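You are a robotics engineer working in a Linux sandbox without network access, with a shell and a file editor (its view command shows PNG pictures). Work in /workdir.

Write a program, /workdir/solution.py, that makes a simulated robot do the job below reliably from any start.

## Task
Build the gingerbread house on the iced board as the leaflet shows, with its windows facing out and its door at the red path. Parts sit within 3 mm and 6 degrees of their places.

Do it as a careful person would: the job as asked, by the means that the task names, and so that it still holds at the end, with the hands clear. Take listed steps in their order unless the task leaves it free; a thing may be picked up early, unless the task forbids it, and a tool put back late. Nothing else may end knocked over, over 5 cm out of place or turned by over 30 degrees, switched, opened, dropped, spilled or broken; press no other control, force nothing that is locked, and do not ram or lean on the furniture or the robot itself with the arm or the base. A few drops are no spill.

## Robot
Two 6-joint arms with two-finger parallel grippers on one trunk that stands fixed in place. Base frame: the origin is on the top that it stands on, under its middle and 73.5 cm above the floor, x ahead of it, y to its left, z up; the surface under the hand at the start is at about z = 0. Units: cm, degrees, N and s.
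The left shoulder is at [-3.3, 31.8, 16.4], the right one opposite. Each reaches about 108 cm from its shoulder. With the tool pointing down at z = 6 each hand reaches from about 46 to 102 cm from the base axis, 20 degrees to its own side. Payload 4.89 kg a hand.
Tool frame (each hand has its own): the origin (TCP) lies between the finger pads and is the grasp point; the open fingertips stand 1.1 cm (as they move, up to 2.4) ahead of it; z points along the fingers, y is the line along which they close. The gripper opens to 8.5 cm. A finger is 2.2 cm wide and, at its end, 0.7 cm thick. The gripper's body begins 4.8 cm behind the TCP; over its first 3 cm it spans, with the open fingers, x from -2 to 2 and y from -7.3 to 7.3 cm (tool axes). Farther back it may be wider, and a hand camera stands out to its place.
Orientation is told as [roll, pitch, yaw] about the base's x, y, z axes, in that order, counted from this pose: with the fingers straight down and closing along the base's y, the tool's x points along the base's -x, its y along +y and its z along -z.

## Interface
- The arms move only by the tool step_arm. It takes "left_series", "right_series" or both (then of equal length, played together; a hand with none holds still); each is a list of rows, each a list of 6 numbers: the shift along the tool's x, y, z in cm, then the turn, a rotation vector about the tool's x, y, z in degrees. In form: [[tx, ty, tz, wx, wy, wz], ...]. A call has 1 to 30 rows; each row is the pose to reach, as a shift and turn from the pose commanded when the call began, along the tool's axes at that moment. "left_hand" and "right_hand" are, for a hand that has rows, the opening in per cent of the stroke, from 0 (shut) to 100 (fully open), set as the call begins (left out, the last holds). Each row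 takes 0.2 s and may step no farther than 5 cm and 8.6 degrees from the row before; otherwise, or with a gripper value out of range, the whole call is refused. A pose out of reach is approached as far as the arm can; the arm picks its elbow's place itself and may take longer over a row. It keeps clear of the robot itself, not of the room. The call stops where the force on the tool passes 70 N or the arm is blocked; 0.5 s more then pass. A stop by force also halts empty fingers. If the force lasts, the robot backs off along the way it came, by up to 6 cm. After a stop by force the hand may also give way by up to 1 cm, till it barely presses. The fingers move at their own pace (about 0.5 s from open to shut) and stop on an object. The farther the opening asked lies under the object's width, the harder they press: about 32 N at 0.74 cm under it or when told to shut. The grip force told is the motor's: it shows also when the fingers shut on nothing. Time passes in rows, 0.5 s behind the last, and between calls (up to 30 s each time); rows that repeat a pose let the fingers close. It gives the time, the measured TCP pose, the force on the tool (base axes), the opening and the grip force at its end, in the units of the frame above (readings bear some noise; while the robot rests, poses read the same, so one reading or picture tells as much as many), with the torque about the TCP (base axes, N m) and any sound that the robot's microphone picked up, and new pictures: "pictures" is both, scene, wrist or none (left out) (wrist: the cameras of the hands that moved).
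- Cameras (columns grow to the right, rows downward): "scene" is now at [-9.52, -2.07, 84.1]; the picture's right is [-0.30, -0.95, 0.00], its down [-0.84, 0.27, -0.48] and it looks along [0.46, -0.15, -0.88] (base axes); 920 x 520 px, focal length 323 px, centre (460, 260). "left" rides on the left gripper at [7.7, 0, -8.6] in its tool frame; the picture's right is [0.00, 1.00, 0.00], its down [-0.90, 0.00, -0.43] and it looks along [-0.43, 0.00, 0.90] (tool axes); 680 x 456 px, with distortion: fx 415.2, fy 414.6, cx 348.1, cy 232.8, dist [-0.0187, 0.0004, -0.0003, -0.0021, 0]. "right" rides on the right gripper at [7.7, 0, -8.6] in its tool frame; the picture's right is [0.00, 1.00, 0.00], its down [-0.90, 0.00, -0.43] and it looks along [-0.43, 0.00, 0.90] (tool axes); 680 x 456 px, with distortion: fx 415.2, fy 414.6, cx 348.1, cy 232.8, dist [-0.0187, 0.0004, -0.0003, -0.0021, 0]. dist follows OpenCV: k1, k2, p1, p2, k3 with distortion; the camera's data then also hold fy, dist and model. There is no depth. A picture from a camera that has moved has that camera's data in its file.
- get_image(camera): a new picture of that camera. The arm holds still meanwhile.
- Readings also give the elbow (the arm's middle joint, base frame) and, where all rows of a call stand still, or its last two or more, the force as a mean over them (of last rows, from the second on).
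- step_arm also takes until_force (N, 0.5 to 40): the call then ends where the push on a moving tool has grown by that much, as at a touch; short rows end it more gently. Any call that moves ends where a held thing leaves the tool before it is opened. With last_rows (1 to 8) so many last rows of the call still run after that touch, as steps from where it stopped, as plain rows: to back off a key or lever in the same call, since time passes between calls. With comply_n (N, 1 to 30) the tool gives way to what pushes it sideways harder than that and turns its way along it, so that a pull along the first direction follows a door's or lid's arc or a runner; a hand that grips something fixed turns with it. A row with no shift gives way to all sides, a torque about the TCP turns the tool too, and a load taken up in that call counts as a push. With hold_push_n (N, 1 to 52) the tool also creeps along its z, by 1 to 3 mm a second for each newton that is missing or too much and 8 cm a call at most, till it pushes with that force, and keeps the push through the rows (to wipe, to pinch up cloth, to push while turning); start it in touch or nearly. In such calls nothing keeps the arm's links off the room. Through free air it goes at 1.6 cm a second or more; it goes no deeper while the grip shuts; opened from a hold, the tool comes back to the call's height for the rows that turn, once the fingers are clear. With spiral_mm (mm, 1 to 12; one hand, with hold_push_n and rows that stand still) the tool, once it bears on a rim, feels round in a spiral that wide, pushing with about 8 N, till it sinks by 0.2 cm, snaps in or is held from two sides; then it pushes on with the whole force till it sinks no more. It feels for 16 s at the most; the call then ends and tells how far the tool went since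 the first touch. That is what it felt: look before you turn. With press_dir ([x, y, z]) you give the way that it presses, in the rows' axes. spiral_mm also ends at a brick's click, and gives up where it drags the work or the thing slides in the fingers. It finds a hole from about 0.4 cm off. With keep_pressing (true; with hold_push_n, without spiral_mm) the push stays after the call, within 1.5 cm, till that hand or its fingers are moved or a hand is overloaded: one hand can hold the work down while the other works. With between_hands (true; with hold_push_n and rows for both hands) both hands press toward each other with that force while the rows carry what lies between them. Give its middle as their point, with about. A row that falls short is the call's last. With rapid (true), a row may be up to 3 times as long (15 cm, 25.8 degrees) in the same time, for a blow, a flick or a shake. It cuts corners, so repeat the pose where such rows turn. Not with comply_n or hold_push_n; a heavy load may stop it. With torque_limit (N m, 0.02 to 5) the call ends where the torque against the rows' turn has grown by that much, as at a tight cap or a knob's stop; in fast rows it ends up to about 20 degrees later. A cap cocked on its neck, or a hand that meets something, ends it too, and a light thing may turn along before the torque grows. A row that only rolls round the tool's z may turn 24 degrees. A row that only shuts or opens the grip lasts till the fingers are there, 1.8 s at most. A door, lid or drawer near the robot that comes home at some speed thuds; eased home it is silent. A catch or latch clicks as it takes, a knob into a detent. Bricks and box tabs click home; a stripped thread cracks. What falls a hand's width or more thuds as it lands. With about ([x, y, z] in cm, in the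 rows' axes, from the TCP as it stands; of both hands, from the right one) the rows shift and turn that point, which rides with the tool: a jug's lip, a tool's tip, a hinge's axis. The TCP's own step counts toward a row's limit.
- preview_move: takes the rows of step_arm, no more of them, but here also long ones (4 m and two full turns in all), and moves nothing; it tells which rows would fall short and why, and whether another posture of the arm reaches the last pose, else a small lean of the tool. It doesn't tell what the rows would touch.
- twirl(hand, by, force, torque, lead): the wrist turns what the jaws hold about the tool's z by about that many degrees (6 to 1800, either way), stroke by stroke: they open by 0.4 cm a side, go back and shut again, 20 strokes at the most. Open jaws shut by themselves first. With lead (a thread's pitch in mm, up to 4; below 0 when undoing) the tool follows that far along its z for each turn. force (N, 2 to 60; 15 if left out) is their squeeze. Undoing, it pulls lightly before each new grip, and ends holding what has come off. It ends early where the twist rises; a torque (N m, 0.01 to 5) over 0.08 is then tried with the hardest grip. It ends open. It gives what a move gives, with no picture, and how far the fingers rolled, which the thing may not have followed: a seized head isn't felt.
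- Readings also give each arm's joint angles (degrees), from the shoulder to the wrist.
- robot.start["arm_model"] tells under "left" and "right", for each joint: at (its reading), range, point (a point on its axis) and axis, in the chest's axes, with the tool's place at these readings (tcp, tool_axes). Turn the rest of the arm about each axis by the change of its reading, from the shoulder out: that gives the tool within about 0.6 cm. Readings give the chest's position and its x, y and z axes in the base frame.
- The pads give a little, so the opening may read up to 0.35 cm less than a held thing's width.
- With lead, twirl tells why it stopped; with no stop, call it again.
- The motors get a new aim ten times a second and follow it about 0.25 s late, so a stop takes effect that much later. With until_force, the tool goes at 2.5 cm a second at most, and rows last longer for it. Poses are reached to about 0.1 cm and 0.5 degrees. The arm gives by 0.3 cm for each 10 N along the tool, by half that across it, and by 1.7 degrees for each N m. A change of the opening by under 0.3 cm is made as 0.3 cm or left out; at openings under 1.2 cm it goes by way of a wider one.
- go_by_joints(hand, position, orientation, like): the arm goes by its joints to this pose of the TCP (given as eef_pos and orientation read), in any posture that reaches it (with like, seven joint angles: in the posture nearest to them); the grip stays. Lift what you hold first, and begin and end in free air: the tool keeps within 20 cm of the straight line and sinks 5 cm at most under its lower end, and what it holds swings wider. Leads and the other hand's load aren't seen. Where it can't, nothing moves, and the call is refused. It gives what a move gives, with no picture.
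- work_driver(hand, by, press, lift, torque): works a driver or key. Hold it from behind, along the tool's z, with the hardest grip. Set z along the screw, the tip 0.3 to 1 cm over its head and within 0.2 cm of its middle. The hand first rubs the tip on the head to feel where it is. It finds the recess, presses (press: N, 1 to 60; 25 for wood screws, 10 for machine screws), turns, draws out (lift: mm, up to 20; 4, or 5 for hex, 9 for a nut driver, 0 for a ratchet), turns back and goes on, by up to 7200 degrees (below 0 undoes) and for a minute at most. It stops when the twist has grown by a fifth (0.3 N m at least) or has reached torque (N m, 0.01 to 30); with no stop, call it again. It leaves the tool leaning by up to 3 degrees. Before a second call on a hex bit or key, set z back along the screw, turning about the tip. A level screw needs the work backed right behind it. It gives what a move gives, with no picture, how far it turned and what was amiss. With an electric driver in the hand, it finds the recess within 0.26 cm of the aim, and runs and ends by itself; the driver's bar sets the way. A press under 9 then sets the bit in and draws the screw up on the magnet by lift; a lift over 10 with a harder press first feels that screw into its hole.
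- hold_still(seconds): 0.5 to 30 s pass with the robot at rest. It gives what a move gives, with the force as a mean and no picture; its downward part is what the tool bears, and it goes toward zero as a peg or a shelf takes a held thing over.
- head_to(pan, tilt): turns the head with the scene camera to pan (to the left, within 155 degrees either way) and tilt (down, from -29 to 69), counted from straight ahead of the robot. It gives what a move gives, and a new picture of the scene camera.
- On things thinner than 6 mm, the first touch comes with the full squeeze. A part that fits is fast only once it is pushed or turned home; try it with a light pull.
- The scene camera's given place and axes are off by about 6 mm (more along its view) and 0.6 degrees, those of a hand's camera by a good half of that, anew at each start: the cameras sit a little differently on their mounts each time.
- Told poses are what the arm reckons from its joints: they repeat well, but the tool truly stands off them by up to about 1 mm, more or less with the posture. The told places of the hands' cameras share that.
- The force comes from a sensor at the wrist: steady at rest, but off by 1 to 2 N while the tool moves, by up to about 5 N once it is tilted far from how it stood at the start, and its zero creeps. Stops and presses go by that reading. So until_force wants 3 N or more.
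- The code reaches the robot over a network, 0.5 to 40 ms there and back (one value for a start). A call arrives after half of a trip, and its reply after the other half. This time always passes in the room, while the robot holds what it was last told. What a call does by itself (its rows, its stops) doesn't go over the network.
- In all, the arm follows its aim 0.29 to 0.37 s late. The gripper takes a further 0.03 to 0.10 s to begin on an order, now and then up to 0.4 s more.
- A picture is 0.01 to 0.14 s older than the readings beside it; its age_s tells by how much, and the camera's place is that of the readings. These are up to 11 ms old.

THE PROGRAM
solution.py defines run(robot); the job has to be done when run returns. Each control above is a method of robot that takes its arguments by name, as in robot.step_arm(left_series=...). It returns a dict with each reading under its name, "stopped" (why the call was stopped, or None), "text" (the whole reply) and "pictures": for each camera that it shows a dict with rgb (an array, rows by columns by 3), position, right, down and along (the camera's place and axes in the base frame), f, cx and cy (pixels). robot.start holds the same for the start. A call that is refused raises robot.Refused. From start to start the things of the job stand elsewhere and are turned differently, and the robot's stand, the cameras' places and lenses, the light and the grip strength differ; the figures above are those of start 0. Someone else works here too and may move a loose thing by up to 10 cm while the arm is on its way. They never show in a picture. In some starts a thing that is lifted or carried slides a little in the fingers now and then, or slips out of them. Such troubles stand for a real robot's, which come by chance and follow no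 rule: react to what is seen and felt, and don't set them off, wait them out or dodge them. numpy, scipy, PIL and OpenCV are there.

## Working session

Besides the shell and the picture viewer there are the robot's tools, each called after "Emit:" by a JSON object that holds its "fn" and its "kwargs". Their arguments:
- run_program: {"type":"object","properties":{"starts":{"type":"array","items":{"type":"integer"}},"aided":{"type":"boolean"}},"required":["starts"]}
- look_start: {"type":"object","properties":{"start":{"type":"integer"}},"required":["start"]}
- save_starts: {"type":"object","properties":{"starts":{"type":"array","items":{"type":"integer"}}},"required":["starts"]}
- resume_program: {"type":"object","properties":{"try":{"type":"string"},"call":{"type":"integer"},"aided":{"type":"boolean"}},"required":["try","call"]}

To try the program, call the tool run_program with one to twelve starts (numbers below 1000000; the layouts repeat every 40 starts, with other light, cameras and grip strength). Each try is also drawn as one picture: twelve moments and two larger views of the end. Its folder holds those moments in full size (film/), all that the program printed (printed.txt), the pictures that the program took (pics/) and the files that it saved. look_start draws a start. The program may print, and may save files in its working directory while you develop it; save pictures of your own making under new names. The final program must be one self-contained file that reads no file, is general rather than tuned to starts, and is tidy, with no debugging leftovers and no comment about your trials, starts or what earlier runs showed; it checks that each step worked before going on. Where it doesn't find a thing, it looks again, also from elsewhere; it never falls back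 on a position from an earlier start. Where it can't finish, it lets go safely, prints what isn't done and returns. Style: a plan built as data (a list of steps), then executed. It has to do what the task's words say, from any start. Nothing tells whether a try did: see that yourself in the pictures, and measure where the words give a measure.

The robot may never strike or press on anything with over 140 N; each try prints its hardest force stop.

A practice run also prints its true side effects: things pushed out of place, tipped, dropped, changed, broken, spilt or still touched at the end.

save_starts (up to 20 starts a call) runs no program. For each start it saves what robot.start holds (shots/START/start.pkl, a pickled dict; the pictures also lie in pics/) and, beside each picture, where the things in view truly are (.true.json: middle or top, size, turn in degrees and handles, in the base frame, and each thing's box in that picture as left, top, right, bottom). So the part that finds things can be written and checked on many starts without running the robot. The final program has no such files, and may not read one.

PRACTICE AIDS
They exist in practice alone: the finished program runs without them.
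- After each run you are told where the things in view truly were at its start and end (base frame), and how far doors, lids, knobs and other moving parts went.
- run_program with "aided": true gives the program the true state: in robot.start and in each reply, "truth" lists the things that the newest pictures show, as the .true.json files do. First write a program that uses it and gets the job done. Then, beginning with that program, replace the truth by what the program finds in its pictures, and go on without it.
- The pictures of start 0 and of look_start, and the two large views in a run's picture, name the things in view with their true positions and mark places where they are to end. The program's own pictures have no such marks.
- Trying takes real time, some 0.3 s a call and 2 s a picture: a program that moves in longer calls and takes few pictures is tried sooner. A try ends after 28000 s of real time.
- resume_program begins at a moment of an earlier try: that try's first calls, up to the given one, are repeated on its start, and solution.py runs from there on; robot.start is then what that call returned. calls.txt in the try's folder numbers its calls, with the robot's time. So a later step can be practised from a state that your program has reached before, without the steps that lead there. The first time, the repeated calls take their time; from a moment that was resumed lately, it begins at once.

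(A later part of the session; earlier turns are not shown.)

```bash
cd /workdir && cat src/c_vision.py
```

```text
# -------------------------------------------------------------------- vision

PALETTE = np.array(list(COLOURS.values()))
SPREAD = np.array([0.45, 0.1, 0.1])       # how much brightness, redness and blueness vary


class Picture:
    """A picture without distortion, and the camera that took it."""

    def __init__(self, data):
        self.lens = np.array([[data["f"], 0, data["cx"]], [0, data.get("fy", data["f"]), data["cy"]], [0, 0, 1]])
        axes = np.c_[data["right"], data["down"], data["along"]]
        self.camera = pose(data["position"], Rotation.from_matrix(axes).as_matrix())
        self.rgb = cv2.undistort(np.asarray(data["rgb"], np.float32), self.lens, data.get("dist", np.zeros(5)))
        self.size = np.array(self.rgb.shape[1::-1])
        red, green, blue = np.log(cv2.GaussianBlur(self.rgb, (0, 0), 0.7) + 6).transpose(2, 0, 1)
        self.tone = np.dstack([green, red - green, blue - green])
        self.table, self.tint = self.table_tone()
        self.cover = []                     # the robot's own fingers, as (solids, pose)
        self.known_chances = None

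    def table_tone(self):
        """The size and the tone of the largest bluish area."""
        tones = self.tone[::4, ::4].reshape(-1, 3)
        middle = np.array([5.05, -0.13, 0.075])
        for width in (0.1, 0.07, 0.04, 0.04):
            near = (np.abs(tones - middle) < [0.7, width, width]).all(1)
            middle = np.median(tones[near], axis=0) if near.sum() > 200 else middle
        return near.sum(), middle

    def chances(self):
        """For each pixel, how likely each colour is."""
        if self.known_chances is None:
            costs = [cv2.transform(cv2.transform(self.tone, likeness(tone, self.tint)) ** 2, np.ones((1, 3)))
                     for tone in PALETTE]
            weights = np.exp(-0.5 * np.dstack(costs))
            weights /= weights.sum(2, keepdims=True) + 1e-3
            weights[..., COLOUR["orange"]] += weights[..., COLOUR["brown"]]     # as it looks in shade
            self.known_chances = weights.astype(np.float16)
        return self.known_chances

    def pixels(self, points, camera=None):
        seen = apply(inverse(self.camera if camera is None else camera), points.reshape(-1, 3)) @ self.lens.T
        return (seen[:, :2] / np.maximum(seen[:, 2:], 1e-3)).reshape(*points.shape[:-1], 2)

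    def rays(self, pixels):
        return unit(np.c_[pixels, np.ones(len(pixels))] @ np.linalg.inv(self.lens).T) @ self.camera[:3, :3].T

    def on_level(self, pixels, height):
        rays = self.rays(pixels)
        return self.camera[:3, 3] + rays * ((height - self.camera[2, 3]) / np.minimum(rays[:, 2:], -1e-3))

    def holds(self, pixels, border=3):
        return ((pixels > border) & (pixels < self.size - 1 - border)).all(-1)

    def cast(self, pixels, scene):
        """The distance, colour and index of what each pixel shows, of a scene of (solids, pose)."""
        return cast_rays(self.camera[:3, 3], self.rays(pixels), scene + self.cover)


def cast_rays(eye, rays, scene):
    depth, colour, owner = np.full(len(rays), np.inf), np.zeros(len(rays), int), np.full(len(rays), -1)
    for index, (solids, place) in enumerate(scene):
        for solid in solids:
            frame = place @ solid.frame
            toward = apply(frame, solid.middle) - eye
            near = np.flatnonzero(toward @ toward - (rays @ toward) ** 2 < solid.radius ** 2)
            if len(near):
                back = np.linalg.inv(frame)
                ways = rays[near] @ back[:3, :3].T
                way = solid.hit(apply(back, eye), unit(ways)) / np.linalg.norm(ways, axis=1)
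                first = (way < depth[near]) & (way >= 0)
                near = near[first]
                depth[near], colour[near], owner[near] = way[first], COLOUR.get(solid.colour, -1), index
    return depth, colour, owner


def likeness(tone, tint):
    """Maps a pixel's tone to its deviations from a colour; strong colours vary more, most of all in strength."""
    strength = np.linalg.norm(tone[1:])
    red, blue = tone[1:] / strength if strength else (1, 0)
    scale = np.array([[1 / 0.42, 0, 0], [0, red, blue], [0, -blue, red]])
    scale[1:] /= [[0.055 + 0.2 * strength], [0.045 + 0.09 * strength]]
    return np.c_[scale, -scale @ (tint + tone)]


def corners(shape):
    return np.vstack([apply(frame, list(product(*zip(low, high)))) for low, high, frame in shape.blocks])


def template(picture, shape, place, others=(), count=900):
    """Points on the thing and on the table just round it, with the colours that they should show."""
    outline = picture.pixels(apply(place, corners(shape)))
    low, high = outline.min(0), outline.max(0)
    rim = np.clip(0.15 * (high - low).min(), 4, 25)
    low, high = np.maximum(low - rim, 0), np.minimum(high + rim, picture.size)
    if (high - low < 3).any():
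        return np.zeros((0, 3)), np.zeros(0, int)
    step = max(0.9, np.sqrt((high - low).prod() / count))
    grid = np.stack(np.meshgrid(*(np.arange(a, b, step) for a, b in zip(low, high))), -1)
    pixels = grid.reshape(-1, 2)
    depth, colour, owner = picture.cast(pixels, [(shape.solids, place), *others])
    reach = 2 * int(np.ceil(rim / step)) + 1
    near = cv2.dilate((owner == 0).reshape(grid.shape[:2]).astype(np.uint8), np.ones((reach, reach))).ravel()
    keep = (near > 0) & (owner <= 0)
    points = np.where(owner[keep, None] == 0,
                      picture.camera[:3, 3] + picture.rays(pixels[keep]) * np.minimum(depth[keep, None], 1e4),
                      picture.on_level(pixels[keep], 0))
    return points, colour[keep]


def agreement(picture, points, colours, shifts=np.zeros((1, 3))):
    """From 0 to 1, how well the picture shows the template at each shift."""
    counts = np.bincount(colours, minlength=len(COLOURS))
    if counts[1:].sum() < 8:
        return np.zeros(len(shifts))
    weights = counts[colours] ** -0.5
    pixels = np.rint(picture.pixels(points + shifts[:, None])).astype(int)
    columns, rows = np.clip(pixels, 0, picture.size - 1).transpose(2, 0, 1)
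    return (picture.chances()[rows, columns, colours] * picture.holds(pixels, 0)) @ weights / weights.sum()


def seeds(picture, shape, height, others, region):
    """Places in the region where the picture shows about as much of the shape's key colour as the shape has."""
    mask = (picture.chances()[..., [COLOUR[name] for name in shape.key.split()]].sum(2) > 0.4).astype(np.uint8)
    _, labels, stats, pixels = cv2.connectedComponentsWithStats(cv2.dilate(mask, np.ones((3, 3))))
    patches = np.arange(len(stats))
    if shape.area[1] == np.inf:             # its colour may run into its surroundings
        pixels = picture.pixels(region.grid(6, height))
        pixels = pixels[picture.holds(pixels)]
        patches = labels[pixels[:, 1].astype(int), pixels[:, 0].astype(int)]
    spots = picture.on_level(pixels, height)
    scale = np.linalg.norm(spots - picture.camera[:3, 3], axis=1) / picture.lens[0, 0]
    areas = stats[patches, cv2.CC_STAT_AREA] * scale ** 2
    fitting = (patches > 0) & (areas > shape.area[0]) & (areas < shape.area[1]) & region.holds(spots)
    return spots[fitting][picture.cast(pixels[fitting], list(others))[2] < 0]


@dataclass
class Region:
    """A rectangle on the table."""
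    frame: np.ndarray
    low: tuple
    high: tuple

    def holds(self, points):
        local = apply(inverse(self.frame), points)[..., :2]
        return ((local >= self.low) & (local <= self.high)).all(-1)

    def grid(self, spacing, height=0.0):
        lines = [np.arange(low + spacing / 2, high, spacing) for low, high in zip(self.low, self.high)]
        return apply(self.frame, list(product(*lines, [0]))) * [1, 1, 0] + height * Z


def search(picture, shape, rests, region, others=()):
    """Where in the region the picture may show the shape: (agreement, pose), the best first."""
    def best_near(place, span, count):
        steps = np.linspace(-span, span, 7)
        shifts = np.array(list(product(steps, steps, [0])))
        marks = agreement(picture, *template(picture, shape, place, others, count), shifts)
        return marks.max(), pose(shifts[marks.argmax()]) @ place

    rough, found, size = [], [], min(np.ptp(corners(shape), axis=0).max(), 25)
    for spot in seeds(picture, shape, apply(rests[0], shape.spot)[2], others, region):
        tries = [best_near(shift(*(spot - apply(place, shape.spot))[:2]) @ place, 0.3 + size / 9, 400)
                 for place in rests]
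        rough += sorted(tries, key=lambda pair: -pair[0])[:4]
    for mark, place in sorted(rough, key=lambda pair: -pair[0])[:12]:
        for scale in (1, 0.5, 0.25) if mark > 0.25 else ():
            pivot = pose(apply(place, shape.spot))
            mark, place = max((best_near(pivot @ turn(Z, yaw * scale) @ inverse(pivot) @ place,
                                         scale * (0.2 + size / 18), 900) for yaw in (0, -7, 7)),
                              key=lambda pair: pair[0])
        found.append((mark, place))
    return sorted(found, key=lambda pair: -pair[0])


def borders(picture, shape, place, others):
    """The thing's edges that part two colours in this view: points, pixels, normals and the colours."""
    eye = picture.camera[:3, 3]
    spacing = 5 * np.linalg.norm(apply(place, shape.spot) - eye) / picture.lens[0, 0]
    points, along = [], []
    for solid in shape.solids:
        if solid.sharp:
            spots, ways = solid.edges(apply(inverse(place @ solid.frame), eye), spacing)
            points.append(apply(solid.frame, spots))
            along.append(ways @ solid.frame[:3, :3].T)
    points, along = np.vstack(points), np.vstack(along)
    pixels = picture.pixels(apply(place, points))
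    normals = unit(picture.pixels(apply(place, points + 0.01 * along)) - pixels)[:, ::-1] * [1, -1]
    scene = [(shape.solids, place), *others]
    keep = picture.holds(pixels, 6)
    keep[keep] = (picture.cast(pixels[keep], scene)[0]
                  > np.linalg.norm(apply(place, points[keep]) - eye, axis=1) - 0.03)
    points, pixels, normals = points[keep], pixels[keep], normals[keep]
    probes = pixels + np.array([-2.2, -0.2, 0.2, 2.2])[:, None, None] * normals
    far_a, a, b, far_b = picture.cast(probes.reshape(-1, 2), scene)[1].reshape(4, -1)
    keep = (a != b) & (a == far_a) & (b == far_b) & (np.minimum(a, b) >= 0)
    return points[keep], pixels[keep], normals[keep], a[keep], b[keep]


def find_borders(picture, pixels, normals, before, after, reach):
    """How far along its normal each border truly lies, and whether it shows at all."""
    steps = np.arange(-reach - 4, reach + 4.1, 0.5)
    line = pixels[:, None] + steps[:, None] * normals[:, None]

    def read(image):
        return np.stack([map_coordinates(image[..., channel], [line[..., 1], line[..., 0]], order=1, mode="nearest")
                         for channel in range(3)], -1)

    change = PALETTE[after] - PALETTE[before]
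    probe = change / SPREAD ** 2
    tones = read(picture.tone) - (picture.tint + PALETTE[before])[:, None]
    profile = (tones * probe[:, None]).sum(2) / (change * probe).sum(1)[:, None]
    profile = uniform_filter1d(np.clip(profile, -0.4, 1.4), 3, axis=1)
    rise = (profile[:, 8:] - profile[:, :-8])[:, 4:-4]
    best = (np.minimum(rise, 1.2) - 0.25 * np.abs(steps[8:-8]) / reach).argmax(1)
    rows, middle = np.arange(len(best)), best + 8
    window = read(picture.rgb)[rows[:, None], middle[:, None] + np.arange(-8, 9)]
    contrast = window[:, 12:15].mean(1) - window[:, 2:5].mean(1)
    slope = uniform_filter1d(((window[:, 2:] - window[:, :-2]) * contrast[:, None]).sum(2), 3, axis=1)
    peak = 3 + slope[:, 3:-3].argmax(1)
    left, top, right = (slope[rows, peak + i] for i in (-1, 0, 1))
    fine = np.clip(0.5 * (left - right) / np.minimum(left - 2 * top + right, -1e-6), -1, 1)
    return steps[middle] + 0.5 * (peak - 7 + fine), rise[rows, best] > 0.3


@dataclass
class Fit:
    values: np.ndarray
    doubt: np.ndarray               # the values' standard deviations
    share: float                    # of the expected borders, how many lie where they should
    count: int


def fit_views(shape, pictures, layout, doubt, slack, others=()):
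    """Fits values, expected near zero within their doubts, so that the shape's borders match the pictures.

    layout(values) gives for each picture the thing's pose and the camera's; slack is how many cm
    the borders may be off at first.
    """
    doubt = np.maximum(np.asarray(doubt, float), 1e-4)
    values, share, count = np.zeros(len(doubt)), 0.0, 0
    stiffness = np.diag(doubt ** -2)
    place, camera = layout(values)[0]
    reach = slack * pictures[0].lens[0, 0] / np.linalg.norm(apply(place, shape.spot) - camera[:3, 3])
    for reach in [round(reach / 1.8 ** i) for i in range(6) if reach / 1.8 ** i > 3.5] + [3, 2]:
        marks, count = [], 0
        for picture, (place, camera) in zip(pictures, layout(values)):
            picture = copy(picture)
            picture.camera = camera
            points, pixels, normals, before, after = borders(picture, shape, place, others)
            offsets, shown = find_borders(picture, pixels, normals, before, after, reach)
            marks.append((points[shown], (pixels + offsets[:, None] * normals)[shown], normals[shown]))
            count += len(points)

        def misses(trial):
            return np.concatenate([((picture.pixels(apply(place, points), camera) - goals) * normals).sum(1)
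                                   for picture, (place, camera), (points, goals, normals)
                                   in zip(pictures, layout(trial), marks)])

        miss = misses(values)
        slopes = np.array([(misses(values + nudge) - miss) / 1e-3 for nudge in 1e-3 * np.eye(len(values))]).T
        for tolerance in np.array([0.6, 0.4, 0.25, 0.25]) * reach:
            weights = 1 / (1 + (miss / tolerance) ** 2) ** 2 / (0.5 * reach) ** 2
            stiffness = slopes.T @ (slopes * weights[:, None]) + np.diag(doubt ** -2)
            values = values - np.linalg.solve(stiffness, slopes.T @ (weights * miss) + values / doubt ** 2)
            miss = misses(values)
        share = (np.abs(miss) < 1.2).sum() / max(count, 12)
    return Fit(values, np.sqrt(np.diag(np.linalg.inv(stiffness))), share, count)


def fit_pose(shape, pictures, place, doubt, slack, others=(), axes=None):
    """Refines a pose. The doubts are those of a shift and turn in the given frame, else on the table."""
    axes = pose(place[:3, 3]) if axes is None else axes
    rest = inverse(axes) @ place
    fit = fit_views(shape, pictures, lambda row: [(axes @ from_row(row) @ rest, each.camera) for each in pictures],
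                    doubt, slack, others)
    return axes @ from_row(fit.values) @ rest, fit


def identify(picture, shape, rests, region, others=()):
    """The likeliest pose of the shape in the region, and from 0 to 1 how well the picture bears it out."""
    best, tried = (None, 0.0), []
    for mark, place in search(picture, shape, rests, region, others):
        if len(tried) < 4 and mark > 0.3 and all((np.array(apart(place, old)) > (1.5, 20)).any() for old in tried):
            tried.append(place)
            best = max(best, judge(picture, shape, place, others), key=lambda pair: pair[1])
    return best


def judge(picture, shape, place, others):
    """Refines the pose of a thing on the table, and tells from 0 to 1 how well the picture bears it out."""
    slack = 0.02 * np.linalg.norm(place[:3, 3] - picture.camera[:3, 3])
    place, fit = fit_pose(shape, [picture], place, (1, 1, 0.3 * slack, 0.4, 0.4, 5), slack, others)
    mark = fit.share * agreement(picture, *template(picture, shape, place, others, 2500))[0]
    return place, mark * in_view(picture, shape, place, others) * min(1, 0.5 / fit.doubt[:2].max())


def in_view(picture, shape, place, others):
    """1 where at least half of the thing's lower outline lies in plain view, else less."""
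    points = apply(place, corners(shape))
    points = points[points[:, 2] < 8]
    pixels = picture.pixels(points)
    clear = picture.cast(pixels, list(others))[0] > np.linalg.norm(points - picture.camera[:3, 3], axis=1) - 1
    return min(1.0, 2 * np.mean(picture.holds(pixels) & clear))


def fit_held(shape, pictures, place, pinch, doubt, thinned, others):
    """How a held part has slid about the pinch, as a row, and the share of its borders that bear that out.

    The pads flatten the part, so it is fitted as thinner by about the given share.
    """
    def fit_from(start):
        def layout(row):
            squeezed = from_row(start + row[:6]) @ np.diag([1, 1 - thinned + row[6], 1, 1])
            return [(pinch @ squeezed @ inverse(pinch) @ place, each.camera) for each in pictures]

        fit = fit_views(shape, pictures, layout, [*doubt, 0.01 + 0.5 * thinned], 0.6, others)
        return start + fit.values[:6], fit.share

    best = fit_from(np.zeros(6))
    for z, pitch in ((0.7, 0), (1.4, 0), (0.3, 9), (0.3, -9), (-0.6, 0)) if best[1] < 0.75 else ():
        row, share = fit_from(np.array([0, 0, z, 0, pitch, 0]))
        best = (row, share) if share > best[1] + 0.05 else best
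    return best


def surface(shape, count=240):
    """Points over the shape, their colours, and their outward directions, each as long as its area."""
    low, high = corners(shape).min(0), corners(shape).max(0)
    size, found = high - low, []
    cells = np.ceil(size / np.sqrt(2 * size @ np.roll(size, 1) / count))
    for axis, sign in product(range(3), (1, -1)):
        counts, outward = np.where(np.arange(3) == axis, 1, cells), sign * np.eye(3)[axis]
        eye = (low + high) / 2 + 500 * outward
        rays = unit(low + size * list(product(*((np.arange(n) + 0.5) / n for n in counts))) - eye)
        depth, colour, owner = cast_rays(eye, rays, [(shape.solids, np.eye(4))])
        area = np.prod(size / counts) / size[axis]
        found += [(eye + ray * way, tone, area * outward)
                  for ray, way, tone in zip(rays[owner == 0], depth[owner == 0], colour[owner == 0])]
    return map(np.array, zip(*found))


class Surprise:
    """What a picture shows, on a coarse grid, that the known things and the bare table do not explain."""
    STEP = 3

    def __init__(self, picture, scene, region):
        grid = np.stack(np.meshgrid(*(np.arange(1, size - 1, self.STEP) for size in picture.size)), -1)
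        self.picture, self.pixels, self.shape = picture, grid.reshape(-1, 2), grid.shape[:2]
        self.depth, colour, owner = picture.cast(self.pixels, scene)
        printed = np.isin(owner, [index for index, (solids, _) in enumerate(scene) if solids is LEAFLET.solids])
        unknown = (colour < 0) | printed | (owner < 0) & ~region.holds(picture.on_level(self.pixels, 0))
        expected = (colour[:, None] == np.arange(len(COLOURS))) | unknown[:, None]
        expected = cv2.dilate(expected.reshape(*self.shape, -1).astype(np.uint8), np.ones((3, 3)))
        chances = picture.chances()[grid[..., 1], grid[..., 0]].astype(np.float32)
        explained = np.minimum((chances * expected).sum(2, keepdims=True), 1)
        self.gain = np.log((chances + 0.15) / (explained + 0.15)).reshape(len(self.pixels), -1) * ~unknown[:, None]

    def patches(self, colour):
        """The pixels of unexplained patches of this colour."""
        mask = (self.gain[:, colour] > 0.7).reshape(self.shape).astype(np.uint8)
        return self.pixels[cv2.morphologyEx(mask, cv2.MORPH_OPEN, np.ones((2, 2))).ravel() > 0]

    def worth(self, points, colours, facing):
        """For each set of surface points, how much of the picture they explain, less what they contradict."""
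        sight = self.picture.camera[:3, 3] - points
        distance = np.linalg.norm(sight, axis=2)
        cells = (self.picture.pixels(points) // self.STEP).clip(-1, 1e4).astype(int)
        inside = ((cells >= 0) & (cells < self.shape[::-1])).all(2)
        index = np.where(inside, cells[..., 1] * self.shape[1] + cells[..., 0], 0)
        area = np.maximum((facing * sight).sum(2), 0) / distance
        return (area * inside * (distance < self.depth[index] + 0.3) * self.gain[index, colours]).sum(1)


def seek(pictures, shape, scene, region):
    """The likeliest pose of a part that may lie in any way, and from 0 to 1 how well the pictures bear it out."""
    points, colours, facing = surface(shape)
    middle, chance = points.mean(0), np.random.default_rng(0)
    views = [Surprise(picture, scene, region) for picture in pictures]
    sizes = np.bincount(colours, np.linalg.norm(facing, axis=1))
    patches = [(view.picture, view.patches(sizes.argmax())) for view in views]
    places = [picture.on_level(chance.choice(pixels, 700), chance.exponential(3, (700, 1)))
              for picture, pixels in patches if len(pixels) > 8]
    if not places:
        return None, 0.0

    def worth(places, turned):
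        axes = turned.as_matrix().transpose(0, 2, 1)
        spots = (points - middle) @ axes + places[:, None]
        sunk = np.maximum(-spots[..., 2], 0).max(1)
        return sum(view.worth(spots, colours, facing @ axes) for view in views) - sizes.sum() * sunk

    places = np.vstack(places)
    turned = Rotation.from_quat(chance.normal(size=(len(places), 4)))
    for keep, stride in zip(np.geomspace(120, 6, 24).astype(int), np.geomspace(1, 0.06, 24)):
        best = np.argsort(-worth(places, turned))[:keep]
        places, turned = places[best], turned[best]
        parents, steps = np.repeat(np.arange(keep), 10), chance.normal(size=(keep, 10, 6)) * stride
        steps = (steps * (np.arange(10) > 0)[:, None]).reshape(-1, 6)
        places = places[parents] + steps[:, :3] * np.sqrt(sizes.sum()) / 9
        turned = Rotation.from_rotvec(25 * steps[:, 3:], degrees=True) * turned[parents]
        best = worth(places, turned).reshape(keep, 10).argmax(1) + 10 * np.arange(keep)
        places, turned = places[best], turned[best]
    found, best = [], worth(places, turned).argmax()
    for flip in [np.eye(4)] + [turn(axis, 180) for axis in (X, Y, Z)]:
        place = pose(places[best], turned[best].as_matrix()) @ flip @ pose(-middle)
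        place, fit = fit_pose(shape, pictures, place, (0.5, 0.5, 0.5, 6, 6, 6), 0.9, scene,
                              pose(places[best]))
        marks = [agreement(picture, *template(picture, shape, place, scene, 2500))[0] for picture in pictures]
        found.append((place, fit.share * np.mean(sorted(marks)[-2:])))
    return max(found, key=lambda pair: pair[1])
```

```bash
cd /workdir && cat src/d_motion.py src/e_plan.py
```

```text
# ------------------------------------------------------- arms and free space

JOINT_LIMITS = np.array([[-170, -95, 14, -66, 12, -175], [170, 112, 164, 273, 168, 175]])
PARKED = {"left": (0, -15, 90, 75, 90, 0), "right": (-160, -10, 90, 80, 90, 0)}
STROKE = 8.48
MAST = np.vstack([np.linspace((0, 0, 10, 2.2), (-16, 0, 80, 2.2), 30), np.linspace((-10, 0, 9, 3), (5.5, 0, 9, 3), 7),
                  [(0, 0, 0, 5.8), (0, 0, 4, 5.3)]])
GRIPPER_BODY = np.array([(0, y, -7, 2.1) for y in (-2.2, 0, 2.2)] + [(0, 0, -12.5, 4.3), (0, 0, -17, 4.6)]
                        + [(-4.1, y, z, 1.8) for y in (-0.7, 0.7) for z in (-9.6, -11.3)]
                        + [(5.2, 0, -11.5, 1), (7.9, 0, -10, 2)])


def hand_balls(width):
    """Balls (x, y, z, radius) in the tool's frame that hold the gripper and its camera."""
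    tip, pad = fingertip(width), width / 2
    top = [np.interp(width, [0, 2.1, 4.2, 8.5], values) for values in ([5.8, 6.15, 6.4, 6.5], [-6.35, -6.95, -7.5, -8.9])]
    finger = [(x, pad + 0.35, tip - back, 0.37) for x in (-0.74, 0.74) for back in (0.37, 1.2, 2.4)]
    finger += [(0, pad + 0.7, tip - back, 0.7) for back in (1.2, 2.4, 3.6)]
    finger += [(x, *knuckle, 0.65) for x in (-1.2, 0, 1.2) for knuckle in np.linspace((pad + 2.75, tip - 5), top, 6)]
    return np.vstack([finger, np.multiply(finger, [1, -1, 1, 1]), GRIPPER_BODY])


def load_balls(shape, place):
    """Balls in the tool's frame over a held thing."""
    points = [apply(place @ frame, list(product(*(np.linspace(a, b, int((b - a) / 3) + 2) for a, b in zip(low, high)))))
              for low, high, frame in shape.blocks]
    return np.c_[np.vstack(points), np.full(sum(map(len, points)), 0.1)]


def carried(tools, balls):
    """Balls of the tool's frame in the base frame, for each pose of the tool."""
    places = balls[:, :3] @ tools[:, :3, :3].transpose(0, 2, 1) + tools[:, None, :3, 3]
    return np.concatenate([places, np.broadcast_to(balls[:, 3:], (*places.shape[:2], 1))], 2)


def ball_gap(balls, others):
    """For each pose, the least gap between two sets of balls."""
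    first, second = balls[..., :3], np.swapaxes(others[..., :3], -1, -2)
    squares = (first ** 2).sum(-1)[..., None] - 2 * first @ second + (second ** 2).sum(-2)[..., None, :]
    return (np.sqrt(np.abs(squares)) - balls[..., 3:] - others[..., None, :, 3]).min((1, 2))


def block_gap(balls, blocks):
    """For each pose, the least gap between balls and any of the blocks; the table may be grazed."""
    gap = 4 * (balls[..., 2] - balls[..., 3]).min(1)
    for low, high, frame in blocks:
        points = apply(inverse(frame), balls[..., :3])
        out = np.maximum(low - points, points - high)
        distance = np.sqrt((np.maximum(out, 0) ** 2).sum(2)) + np.minimum(out.max(2), 0)
        gap = np.minimum(gap, (distance - balls[..., 3]).min(1))
    return gap


def span(change):
    """How large a change of the joint angles is; the outer joints count for less."""
    return np.abs(change * np.array([1, 1, 1, 0.6, 0.5, 0.3])).max(-1)


class Linkage:
    """One arm's geometry, with the elbow up."""

    def __init__(self, side):
        self.sign = 1 if side == "right" else -1
        self.shoulder = np.array([6, -42 * self.sign, 16.39])

    def chain(self, joints):
        """For rows of joint angles: the tool's poses, the sideways axis, the elbow and the wrist's joints."""
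        swing, lift, bend, nod, lean, roll = np.radians(np.atleast_2d(joints)).T[..., None]
        ahead = np.cos(swing) * X + self.sign * np.sin(swing) * Y
        aside = self.sign * np.cross(Z, ahead)
        pitch = lift + bend - nod
        out = ahead * np.cos(pitch) - Z * np.sin(pitch)
        tool_z = aside * np.cos(lean) - (Z * np.cos(pitch) + ahead * np.sin(pitch)) * np.sin(lean)
        tool_x = -out * np.cos(roll) - self.sign * np.cross(tool_z, out) * np.sin(roll)
        elbow = self.shoulder + 42.5 * (ahead * np.sin(lift) + Z * np.cos(lift))
        first = elbow + 39.2 * (ahead * np.sin(lift + bend) + Z * np.cos(lift + bend))
        second = first + 13.4 * aside
        third = second + 10 * out
        tools = np.tile(np.eye(4), (len(out), 1, 1))
        tools[:, :3] = np.stack([tool_x, np.cross(tool_z, tool_x), tool_z, third + 24.2 * tool_z], 2)
        return tools, aside, elbow, first, second, third

    def joints(self, tools):
        """The joint angles for poses of the tool; not a number where a pose is out of reach."""
        tools = np.reshape(tools, (-1, 4, 4))
        tool_x, tool_z = tools[:, :3, 0], tools[:, :3, 2]
        wrist = tools[:, :3, 3] - 24.2 * tool_z - self.shoulder
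        with np.errstate(invalid="ignore"):
            swing = self.sign * np.arctan2(wrist[:, 1], wrist[:, 0]) - np.arcsin(13.4 / np.hypot(*wrist.T[:2]))
            swing = (swing + np.pi) % (2 * np.pi) - np.pi
            ahead = np.cos(swing)[:, None] * X + self.sign * np.sin(swing)[:, None] * Y
            lean = np.arccos(np.clip(self.sign * (np.cross(Z, ahead) * tool_z).sum(1), -1, 1))
            pitch = np.arctan2(-(tool_z * ahead).sum(1), -tool_z[:, 2])
            out = ahead * np.cos(pitch)[:, None] - Z * np.sin(pitch)[:, None]
            far, high = ((wrist - 10 * out) * ahead).sum(1), (wrist - 10 * out)[:, 2]
            bend = np.arccos((far ** 2 + high ** 2 - 42.5 ** 2 - 39.2 ** 2) / (2 * 42.5 * 39.2))
            lift = np.arctan2(far, high) - np.arctan2(39.2 * np.sin(bend), 42.5 + 39.2 * np.cos(bend))
            roll = np.arctan2(-self.sign * (np.cross(tool_z, out) * tool_x).sum(1), -(out * tool_x).sum(1))
        return np.degrees([swing, lift, bend, lift + bend - pitch, lean, roll]).T

    def balls(self, joints):
        """The tool's poses, and balls over the arm: base and upper arm, forearm, wrist."""
        tools, aside, elbow, first, second, third = self.chain(joints)

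        def limb(start, end, radius, count):
            places = np.linspace(start, end, count, axis=1)
            return np.concatenate([places, np.full((*places.shape[:2], 1), radius)], 2)

        shoulder = np.broadcast_to(self.shoulder, elbow.shape)
        upper = [limb(shoulder - 14 * Z, shoulder + Z, 6.8, 4), limb(shoulder + 5 * aside, shoulder + 15 * aside, 6.5, 3),
                 limb(shoulder + 13.8 * aside, elbow + 13.8 * aside, 5.5, 10), limb(elbow + 15 * aside, elbow, 6.3, 4)]
        wrist = [limb(first - aside, second, 4.4, 5), limb(second, third, 4.4, 3),
                 limb(third - tools[:, :3, 2], third + 4 * tools[:, :3, 2], 4.4, 2)]
        return tools, np.hstack(upper), limb(elbow + 0.7 * aside, first + 0.7 * aside, 4.4, 10), np.hstack(wrist)


class Space:
    """Tells how freely one arm stands among blocks and the rest of the robot."""

    def __init__(self, linkage, blocks, rest):
        self.linkage, self.blocks, self.rest = linkage, blocks, rest

    def gap(self, joints, width, load=None):
        """For each row of joint angles, the room left round the hand; links and joints keep a reserve."""
        joints = np.atleast_2d(joints)
        gaps = np.minimum(joints - JOINT_LIMITS[0], JOINT_LIMITS[1] - joints).min(1) / 3 - 0.7
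        gaps[np.isnan(gaps)] = -99
        good = gaps > 0
        if good.any():
            tools, upper, fore, wrist = self.linkage.balls(joints[good])
            hand = carried(tools, hand_balls(width) if load is None else np.vstack([hand_balls(width), load]))
            links = np.hstack([upper[:, 10:], fore, wrist])
            gaps[good] = np.min([gaps[good], block_gap(hand, self.blocks), block_gap(links, self.blocks) - 1,
                                 ball_gap(np.hstack([upper[:, 5:], fore, wrist, hand]), self.rest) - 1.4,
                                 ball_gap(np.hstack([wrist, hand]), upper[:, :15]) - 2.3,
                                 ball_gap(hand, fore) - 2.3], axis=0)
        return gaps

    def route(self, start, goal, width, load=None):
        """Joint angles to pass on a free way: straight, over things or round them; None if there is none."""
        ends = np.array([start, goal])
        room = self.gap(ends, width, load)

        def passable(first, last):
            """The way has to keep well clear, less so just at its ends."""
            joints = np.linspace(first, last, int(span(last - first) / 1.2) + 2)
            wanted = np.minimum((room + 0.1 * span(joints[:, None] - ends)).min(1) - 0.15, 1.8)
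            return all((self.gap(joints[some], width, load) >= wanted[some]).all()
                       for some in (slice(None, None, 7), slice(None)))

        if passable(start, goal):
            return [start, goal]
        tools, chance = self.linkage.chain(ends)[0], np.random.default_rng(0)
        for height in tools[:, 2, 3].min() + np.array([3, 6, 10, 15, 22, 30, 38]):
            way = [start, *self.linkage.joints([shift(z=max(height - tool[2, 3], 0)) @ tool for tool in tools]), goal]
            if not np.isnan(way).any() and all(passable(*leg) for leg in zip(way, way[1:])):
                return way
        trees = [[[start]], [[goal]]]           # ways that grow from both ends till they meet
        for index in range(300):
            own, opposite = trees[index % 2], trees[1 - index % 2]
            way = own[chance.integers(len(own)) * (index % 6 > 1)]
            new = way[-1] + chance.uniform(5, 30) * chance.normal([0, -0.5, 0, -0.3, 0, 0], 0.7)
            if passable(way[-1], new):
                own.append(way + [new])
                for rest in sorted(opposite, key=lambda rest: span(rest[-1] - new))[:3]:
                    if passable(new, rest[-1]):
                        return (own[-1] + rest[::-1])[::1 - 2 * (index % 2)]
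        return None


class Arm:
    """Moves one arm and takes its camera's pictures."""

    def __init__(self, link, side):
        self.link, self.side, self.linkage = link, side, Linkage(side)
        self.latest = Picture(link.robot.start["pictures"][side])
        self.mount = inverse(self.tool) @ self.latest.camera
        self.calibrated = False
        self.table = (0, None)              # the most table that a picture has shown, and its tone

    def reading(self, name):
        return np.array(self.link.state[f"{self.side}_{name}"], float)

    @property
    def tool(self):
        turned = Rotation.from_euler("xyz", self.reading("orientation"), degrees=True)
        return pose(self.reading("eef_pos"), turned.as_matrix() @ DOWN)

    pose = tool                             # as the holder of a part

    @property
    def joints(self):
        return self.linkage.joints(self.tool)[0]

    @property
    def width(self):
        return float(self.reading("grip_width"))

    def body(self, joints):
        tools, *links = self.linkage.balls(joints)
        return np.hstack([*links, carried(tools, hand_balls(self.width))])[0]

    def cover(self):
        """The arm as it hides things from the other hand's camera."""
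        balls = np.vstack([self.linkage.balls(self.joints)[3][0], carried(self.tool[None], GRIPPER_BODY)[0]])
        return [(finger_solids(self.width), self.tool), ([Ball(None, ball[3], ball[:3]) for ball in balls], np.eye(4))]

    def follow(self, poses, width=None, look=False, **options):
        """Plays poses of the tool, one a row; tells whether it got through them."""
        poses = list(poses) + [poses[-1]] * (2 if look else 0)
        if width is not None:
            options[f"{self.side}_hand"] = float(np.clip(100 * width / STROKE, 0, 100))
        while poses:
            back, rows = inverse(self.tool), []
            while poses and len(rows) < 30 and (not rows or np.linalg.norm(rows[-1][3:]) < 140):
                rows.append(to_row(back @ poses.pop(0)).tolist())
            options["pictures"] = "wrist" if look and not poses else "none"
            reply = self.link.call("step_arm", **{f"{self.side}_series": rows}, **options)
            if reply["stopped"] or "out of reach" in reply["text"]:
                return False
        return True

    def line(self, goal, step=4.0, start=None):
        start = self.tool if start is None else start
        row = to_row(inverse(start) @ goal)
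        count = int(max(np.linalg.norm(row[:3]) / step, np.linalg.norm(row[3:]) / min(7, 4 * step))) + 1
        return [start @ from_row(row * (i + 1) / count) for i in range(count)]

    def sweep(self, stations, step=4.2):
        """Poses of the tool as the joints go evenly from station to station."""
        poses = []
        for first, last in zip(stations, stations[1:]):
            tools = self.linkage.chain(np.linspace(first, last, 40))[0]
            steps = np.array([apart(a, b) for a, b in zip(tools, tools[1:])]) / [step, 1.7 * step]
            effort = np.r_[0, np.maximum(steps.max(1), np.abs(last - first).max() / 39 / 9 + 1e-9).cumsum()]
            shares = np.interp(np.linspace(0, effort[-1], int(effort[-1]) + 2)[1:], effort, np.linspace(0, 1, 40))
            poses += list(self.linkage.chain(first + np.r_[shares, 1][:, None] * (last - first))[0])
        return poses

    def grip(self, width, look=False):
        self.follow([self.tool] * 2, width, look)

    def holds(self, kind):
        return self.reading("finger_force") >= 0.4 * kind.hold

    def back_off(self, distance):
        self.follow(self.line(self.tool @ shift(z=-distance), 1.5), look=True)

    def picture(self):
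        """What the hand's camera shows now."""
        if self.side not in self.link.state["pictures"]:
            self.link.call("step_arm", **{f"{self.side}_series": [[0.0] * 6] * 2}, pictures="wrist")
        self.latest = Picture(self.link.state["pictures"][self.side])
        self.table = max((self.latest.table, self.latest.tint), self.table, key=lambda seen: seen[0])
        self.latest.tint = self.table[1]
        return self.view_from(self.tool)

    def view_from(self, tool):
        """The latest picture as if it were taken with the tool there."""
        picture = copy(self.latest)
        picture.tool, picture.camera, picture.cover = tool, tool @ self.mount, [(finger_solids(self.width), tool)]
        return picture


class Link:
    """The robot and its latest reply."""

    def __init__(self, robot):
        self.robot, self.state = robot, robot.start

    def call(self, control, **arguments):
        try:
            self.state = getattr(self.robot, control)(**arguments)
        except self.robot.Refused as refusal:
            raise Setback(f"the robot refused a move: {refusal}")
        return self.state


# ------------------------------------------------------------------ the plan

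PINCH = 1.35                        # how far ahead of the TCP the pads take a part


@dataclass(eq=False)
class Kind:
    """How one kind of part is held."""
    name: str
    shape: Shape
    grasps: list                    # (cost, the tool's pose in the part's frame)
    thickness: float                # between the fingers
    squeezes: tuple                 # how far under that the fingers are sent, the gentlest first
    hold: float                     # the grip force that is enough
    rest: np.ndarray = None         # how it lies on the table, if it comes loose
    flat: bool = True               # the pads square it up

    @property
    def play(self):
        """In which of the tool's three shifts and three turns it can sit askew between the pads."""
        return np.array([1, 0, 1, not self.flat, 1, not self.flat], float)


@dataclass
class Step:
    name: str
    kind: Kind
    seats: list                     # poses on the board, any of which will do
    depth: float                    # how far it slides in, along its own z


def grasps(pinches, yaws, tilts, floor=-9.0):
    """Ways to pinch a part, with the fingertips above the floor; upright ones and early pinches cost least."""
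    ways = []
    for (rank, pinch), yaw, tilt in product(enumerate(pinches), yaws, tilts):
        lowest = 1.1 * (np.cos(np.radians(tilt)) + abs(np.sin(np.radians(tilt))))
        place = shift(*pinch[:2], max(pinch[2], floor + lowest))
        ways.append((0.4 * rank + abs(tilt - tilts[0]) / 15,
                     place @ turn(Z, yaw) @ pose(axes=DOWN) @ turn(Y, tilt) @ shift(z=-PINCH)))
    return ways


def plate_kind(name, shape, pinches):
    return Kind(name, shape, grasps(pinches, (0, 180), TILTS), 0.6, (0.35, 0.6), 6)


def turns(place, step):
    return [place @ turn(Z, yaw) for yaw in range(0, 360, step)]


TILTS = (0, 15, -15, 30, -30, 45, -45)
WALLS = plate_kind("wall", WALL, [(0, 0, 4.9), (0, 0, 5.5), (2, 0, 4.9), (-2, 0, 4.9)])
BACKS = plate_kind("window gable", WINDOW_GABLE, [(0, 0, 7.2), (0, 0, 7.9)])
FRONTS = plate_kind("door gable", DOOR_GABLE, [(0, 0, 6.8), (0, 0, 7.6), (0, 0, 8.4)])
TREES = plate_kind("tree", TREE, [(0, 0, 3.8), (0, 0, 4.6)])
ROOFS = Kind("roof", ROOF, grasps([(KNOB, 0, 1.85)], range(0, 360, 15), TILTS[:5], 0.75), 1.56, (0.5, 0.8), 10,
             shift(), flat=False)
WAFERS = Kind("wafer", WAFER, grasps([(0, y, 1.35) for y in (0, 1.5, -1.5)], (90, -90), TILTS, 0.25), 2.2,
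              (0.08, 0.1, 0.12, 0.14, 0.16, 0.18), 1.2, shift())
CHIMNEYS = Kind("chimney", CHIMNEY, grasps([(0, 0, 1.95)], range(0, 360, 90), TILTS), 2.0, (0.24, 0.28, 0.32), 4,
                shift())
LYING = shift(z=1.1) @ turn(X, 95)
LOLLIPOPS = Kind("lollipop", LOLLIPOP,
                 [(cost, inverse(LYING) @ grasp) for cost, grasp in
                  grasps([(0, 0, 1.7)], [-90], (50, 60, 40, 30))
                  + grasps([(0, 0, 1.7)], (-120, -90, -60, 60, 90, 120), TILTS[:5])],
                 2.2, (0.6, 0.9), 10, LYING, flat=False)

GROUND = shift(z=FLOOR)
PLAN = [
    Step("left wall", WALLS, [GROUND @ shift(x=-3.6) @ turn(Z, -90)], 0.7),
    Step("right wall", WALLS, [GROUND @ shift(x=3.6) @ turn(Z, 90)], 0.7),
    Step("window gable", BACKS, [GROUND @ shift(y=4) @ turn(Z, 180)], 6.0),
    Step("door gable", FRONTS, [GROUND @ shift(y=-4)], 6.0),
    Step("left roof", ROOFS, [GROUND @ slope_frame(-1) @ shift(x=-KNOB)], 1.0),
    Step("right roof", ROOFS, [GROUND @ slope_frame(1) @ shift(x=-KNOB)], 1.0),
    Step("ridge wafer", WAFERS, turns(GROUND @ shift(z=9.55), 180), 2.75),
    Step("chimney", CHIMNEYS, [GROUND @ shift(0, 4, 11.05)], 1.25),
    Step("left tree", TREES, turns(GROUND @ shift(-9, -4.5), 180), 0.7),
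    Step("right tree", TREES, turns(GROUND @ shift(9, 3), 180), 0.7),
    Step("lollipop", LOLLIPOPS, turns(GROUND @ shift(8.5, -5.8, STICK), 15), 0.7),
]

# What the racks hold, and where.
SLOTS = {
    PLATE_RACK: [(kind, shift(0, y, 0.4)) for kind, y in zip((WALLS, WALLS, FRONTS, BACKS), (-9, -3, 3, 9))],
    TREE_RACK: [(TREES, shift(x, 0, 0.4)) for x in (0, -6.8)],
}
SLOT_DEPTH = 1.2

# Where the arms do not go before the bench has been seen.
UNSEEN_ROOM = [((-200, 52.5, 0), (200, 99, 200)), ((62, -200, 0), (99, 200, 200)),
               ((10, -200, 0), (62, 200, 15)), ((34, -200, 0), (62, 200, 28))]

# The bench as counted from the plate rack: the room's walls, the other set and its leaflet, and the kit's area.
KEEP_OUT = [((-200, -150, 0), (-86, 60, 200)), ((-200, 37, 0), (200, 60, 200)),
            ((-86, -22, 0), (-15, 37, 14.5)), ((-86, 13, 0), (-20, 37, 28))]
UNSEEN_LEAFLET = ((-20, 8, 0), (70, 37, 28))
KIT_AREA = ((-12, -42), (62, 34))
```

```bash
cd /workdir && cat src/f_site.py src/g_scout.py
```

```text
# ------------------------------------------------------------------ the site

@dataclass(eq=False)
class Thing:
    shape: Shape
    place: np.ndarray               # its pose, counted from its holder's if it has one
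    holder: object = None           # a rack, the board or an arm
    kind: Kind = None
    depth: float = 0.0              # how far it sticks in its holder
    home: tuple = None              # the holder, place and depth that it was taken from
    done: bool = False

    @property
    def pose(self):
        return self.place if self.holder is None else self.holder.pose @ self.place

    @property
    def middle(self):
        return apply(self.pose, corners(self.shape)).mean(0)

    @property
    def way_out(self):
        return self.pose[:3, 2] if self.depth else Z

    def around(self, reach):
        return Region(pose(self.middle), (-reach, -reach), (reach, reach))

    def put(self, place, holder):
        self.place, self.holder = place if holder is None else inverse(holder.pose) @ place, holder

    def offset(self, place):
        """How far its middle lies from where this pose would have it, and by what angle it is turned."""
        return np.linalg.norm(apply(place @ inverse(self.pose), self.middle) - self.middle), apart(self.pose, place)[1]


class Site:
    """What is known of the things on the table."""

    def __init__(self):
        self.things, self.bench = [], None

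    def all(self, shape):
        return [thing for thing in self.things if thing.shape is shape]

    def on(self, holder):
        return [thing for thing in self.things if thing.holder is holder]

    def whole(self, thing):
        return loaded(thing.shape, [(part.shape, part.place) for part in self.on(thing)])

    def scene(self, but=None):
        return [(thing.shape.solids, thing.pose) for thing in self.things
                if but is None or but not in (thing, thing.holder)]

    def blocks(self, but=None):
        """The room that the other things take, with a reserve round those that may have been moved."""
        blocks = []
        for thing in self.things:
            if thing is not but:
                reserve = 1.0 if thing.shape is LEAFLET else 0.2 if thing.holder is None and thing.kind else 0.0
                blocks += [(low - reserve, high + reserve, thing.pose @ frame)
                           for low, high, frame in thing.shape.blocks]
        return blocks

    def keep_out(self):
        if self.bench is None:
            return [(np.array(low), np.array(high), np.eye(4)) for low, high in UNSEEN_ROOM]
        boxes = KEEP_OUT if self.all(LEAFLET) else KEEP_OUT + [UNSEEN_LEAFLET]
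        return [(np.array(low), np.array(high), self.bench) for low, high in boxes]

    def area(self):
        return Region(self.bench, *KIT_AREA)

    def rests(self, shape):
        """The poses, at the origin, in which a thing may stand or lie on the table."""
        if shape is LEAFLET:
            return [turn(Z, heading(self.bench))]
        rest = next((step.kind.rest for step in PLAN if step.kind.shape is shape), np.eye(4))
        return [turn(Z, yaw) @ rest for yaw in np.arange(0, shape.period, 20)]

    def missing(self):
        """The shapes still to be found, the large ones first."""
        wanted = [PLATE_RACK, BOARD, LEAFLET, TREE_RACK]
        wanted += [step.kind.shape for step in PLAN if step.kind.rest is not None]
        for thing in self.things:
            if thing.shape in wanted:
                wanted.remove(thing.shape)
        return wanted

    def spot(self, picture, shape, region):
        """The likeliest thing of this shape that is not yet known, and how well the picture bears it out."""
        whole = loaded(shape, [(kind.shape, slot) for kind, slot in SLOTS.get(shape, [])])
        place, mark = identify(picture, whole, self.rests(shape), region, self.scene())
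        return Thing(shape, place, kind=next((step.kind for step in PLAN if step.kind.shape is shape), None)), mark

    def add(self, thing):
        self.things += [thing] + [Thing(kind.shape, slot, thing, kind, SLOT_DEPTH)
                                  for kind, slot in SLOTS.get(thing.shape, [])]

    def measure(self, pictures, thing, doubt, slack):
        """The thing's pose as the pictures show it near where it should be, else None."""
        whole, others = self.whole(thing), self.scene(thing)
        place, fit = fit_pose(whole, pictures, thing.pose, doubt, slack, others)
        return place if fit.share > 0.42 else None

    def refind(self, picture, thing):
        """Follows a thing on the table to where the picture shows it; tells whether it does."""
        tilt = 6 if thing.shape is LOLLIPOP else 0.2
        place = self.measure([picture], thing, (0.4, 0.4, 0.06, tilt, tilt, 3), 0.5)
        if place is None:
            place, mark = identify(picture, self.whole(thing), self.rests(thing.shape), thing.around(13), self.scene(thing))
            if mark < 0.38:
                return False
        thing.place = place
        return True


# -------------------------------------------------------- getting about, looking

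class Scout:
    """Moves the arms about the site, one at a time, and finds what is on it."""

    def __init__(self, robot):
        self.link, self.site = Link(robot), Site()
        self.arms = [Arm(self.link, side) for side in ("left", "right")]

    @property
    def board(self):
        return self.site.all(BOARD)[0]

    def other(self, arm):
        return self.arms[arm is self.arms[0]]

    def load(self, arm):
        return next(iter(self.site.on(arm)), None)

    def space(self, arm, but=None, parked=True):
        """The arm's room, with the other arm parked or where it is."""
        other = self.other(arm)
        body = other.body(PARKED[other.side] if parked else other.joints)
        return Space(arm.linkage, self.site.keep_out() + self.site.blocks(but), np.vstack([MAST, body]))

    def drive(self, arm, joints, width=None, look=False):
        part = self.load(arm)
        load = None if part is None else load_balls(part.shape, part.place)
        way = self.space(arm, part, parked=False).route(arm.joints, joints, max(arm.width, width or 0), load)
        if way is None:
            raise Setback(f"found no free way for the {arm.side} arm")
        if not arm.follow(arm.sweep(way), width, look):
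            raise Setback(f"the {arm.side} arm was stopped on its way")

    def park(self, arm):
        if np.abs(arm.joints - PARKED[arm.side]).max() > 3:
            self.drive(arm, np.array(PARKED[arm.side], float))

    def travel(self, arm, tool, width=None):
        """Brings the tool there, with the other arm out of the way, and takes a picture."""
        self.park(self.other(arm))
        self.drive(arm, arm.linkage.joints(tool)[0], width, look=True)
        return arm.picture()

    def effort(self, arm, joints):
        """About how long it takes to get there, in tens of seconds."""
        other = self.other(arm)
        return (span(joints - arm.joints) + span(other.joints - PARKED[other.side])) / 200

    def views(self, arm, spots, distance, tilts=(0, -20, 20), space=None):
        """(effort, tool) for the free poses from which the arm's camera has one of the spots in its middle."""
        aim = pose(-apply(arm.mount, distance * Z))
        tools = np.array([pose(spot) @ turn(Z, yaw) @ pose(axes=DOWN) @ turn(Y, tilt) @ aim
                          for spot, yaw, tilt in product(spots, range(0, 360, 30), tilts)])
        joints = arm.linkage.joints(tools)
        free = (space or self.space(arm)).gap(joints, STROKE) > 2
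        return list(zip(self.effort(arm, joints[free]), tools[free]))

    def sees(self, arm, tool, points, but=None):
        """Which of the points the camera would show, past the things and the robot."""
        camera, other = tool @ arm.mount, self.other(arm)
        ahead = apply(inverse(camera), points)
        seen = (np.abs(ahead[:, 0]) < 0.7 * ahead[:, 2]) & (np.abs(ahead[:, 1] / ahead[:, 2] + 0.15) < 0.3)
        if seen.any():
            sight = np.linspace(points[seen], np.broadcast_to(camera[:3, 3], points[seen].shape), 12, axis=1)[:, 1:-3]
            sight = np.concatenate([sight, np.zeros((*sight.shape[:2], 1))], 2)
            limbs = [limb[0] for limb in arm.linkage.balls(arm.linkage.joints(tool))[1:3]]
            robot = np.vstack([MAST, other.body(PARKED[other.side]), *limbs])
            seen[seen] = (ball_gap(sight, robot) > 1) & (block_gap(sight, self.site.blocks(but)) > 0)
        return seen

    def look_at(self, thing, distance, tilts=(0, -20, 20)):
        """A picture of the thing from the handiest place that shows it, else None."""
        spot = apply(thing.pose, [thing.shape.spot])
        for farther in (1, 1.3, 1.7):
            options = [(effort, arm, tool) for arm in self.arms
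                       for effort, tool in self.views(arm, spot, farther * distance, tilts)]
            for _, arm, tool in sorted(options, key=lambda option: option[0]):
                if self.sees(arm, tool, spot + 2 * Z, thing)[0]:
                    return self.travel(arm, tool, STROKE)
        return None

    def confirm(self, thing, distance, tilts=(0, -20, 20)):
        """Takes a better look at what may be a thing; gives it with its new mark."""
        picture = self.look_at(thing, distance, tilts)
        return (thing, 0.0) if picture is None else self.site.spot(picture, thing.shape, thing.around(14))

    def scout(self, region, count=9):
        """Pictures of the region, each of what has been seen least so far."""
        cells = region.grid(4, 1.0)
        worth = np.ones(len(cells))
        for _ in range(count):
            options = [(effort, arm, tool) for arm in self.arms
                       for effort, tool in self.views(arm, region.grid(12), 42)]
            options = options[::len(options) // 150 + 1]
            if not options:
                return
            seen = [self.sees(arm, tool, cells) for _, arm, tool in options]
            best = np.argmax([worth[shown].sum() / (2 + option[0]) for shown, option in zip(seen, options)])
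            worth[seen[best]] *= 0.1
            yield self.travel(*options[best][1:], STROKE)

    def find_bench(self):
        """Clears the head's view and finds the plate rack, from which the bench is laid out."""
        for arm in self.arms:
            arm.follow(arm.line(shift(z=max(0, 42 - arm.tool[2, 3])) @ arm.tool))
        for arm in self.arms:
            self.park(arm)
        ahead = Region(np.eye(4), (10, -70), (62, 45))
        overviews = (Picture(self.link.call("head_to", pan=pan, tilt=tilt)["pictures"]["scene"])
                     for pan, tilt in ((-25, 58), (10, 50), (-55, 50)))
        for picture in chain(overviews, self.scout(ahead)):
            rack, mark = self.site.spot(picture, PLATE_RACK, ahead)
            if mark > 0.3:
                self.site.bench = rack.pose
                rack, mark = self.confirm(rack, 40, (0, -20))
            self.site.bench = None
            if mark > 0.38:
                self.site.bench = pose(rack.pose[:3, 3] * [1, 1, 0]) @ turn(Z, heading(rack.pose))
                return self.site.add(rack)
        raise Setback("found no rack with the walls and gables")

    def take_stock(self):
        """Looks over the kit's area till everything is found."""
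        pictures = self.scout(self.site.area())
        while self.site.missing():
            picture = next(pictures, None)
            if picture is None:
                raise Setback("did not find all of the kit")
            for shape in self.site.missing():
                thing, mark = self.site.spot(picture, shape, self.site.area())
                if 0.2 < mark < 0.45 and BOARD not in self.site.missing():
                    thing, mark = self.confirm(thing, *((48, (-20, -35)) if shape is LEAFLET else (26,)))
                    mark += 0.07
                if mark >= 0.45:
                    self.site.add(thing)

    def calibrate(self, arm):
        """Finds how the camera truly sits on the hand, from varied views of the board or the plate rack."""
        for thing in (self.board, self.site.all(PLATE_RACK)[0]):
            spots = apply(thing.pose, np.c_[rectangle(4.5, 3.5), np.full(4, 2)])
            options = [tool for _, tool in sorted(self.views(arm, spots, 24), key=lambda view: view[0])]
            if len(options) >= 12:
                break
        else:
            return
        tools = options[:1]
        while len(tools) < 6:
            tools.append(max(options, key=lambda tool: min(np.dot(apart(tool, old), [4, 1]) for old in tools)))
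        tools.sort(key=lambda tool: arm.linkage.joints(tool)[0, 5] * np.sign(-arm.joints[5]))
        pictures = [self.travel(arm, tool, STROKE) for tool in tools]
        if not self.site.refind(pictures[-1], thing):
            raise Setback("lost sight of the board")
        flat = pose(thing.pose[:3, 3] * [1, 1, 0]) @ turn(Z, heading(thing.pose))
        fit = fit_views(self.site.whole(thing), pictures,
                        lambda row: [(flat @ from_row(row[:6]), each.tool @ arm.mount @ from_row(row[6:]))
                                     for each in pictures],
                        (1, 1, 0.06, 0.1, 0.1, 3, 0.4, 0.4, 0.4, 0.5, 0.5, 0.5), 1.0, self.site.scene(thing))
        if fit.share < 0.5:
            raise Setback("the views of the board disagree")
        thing.place, arm.mount = flat @ from_row(fit.values[:6]), arm.mount @ from_row(fit.values[6:])
        arm.calibrated = True
```

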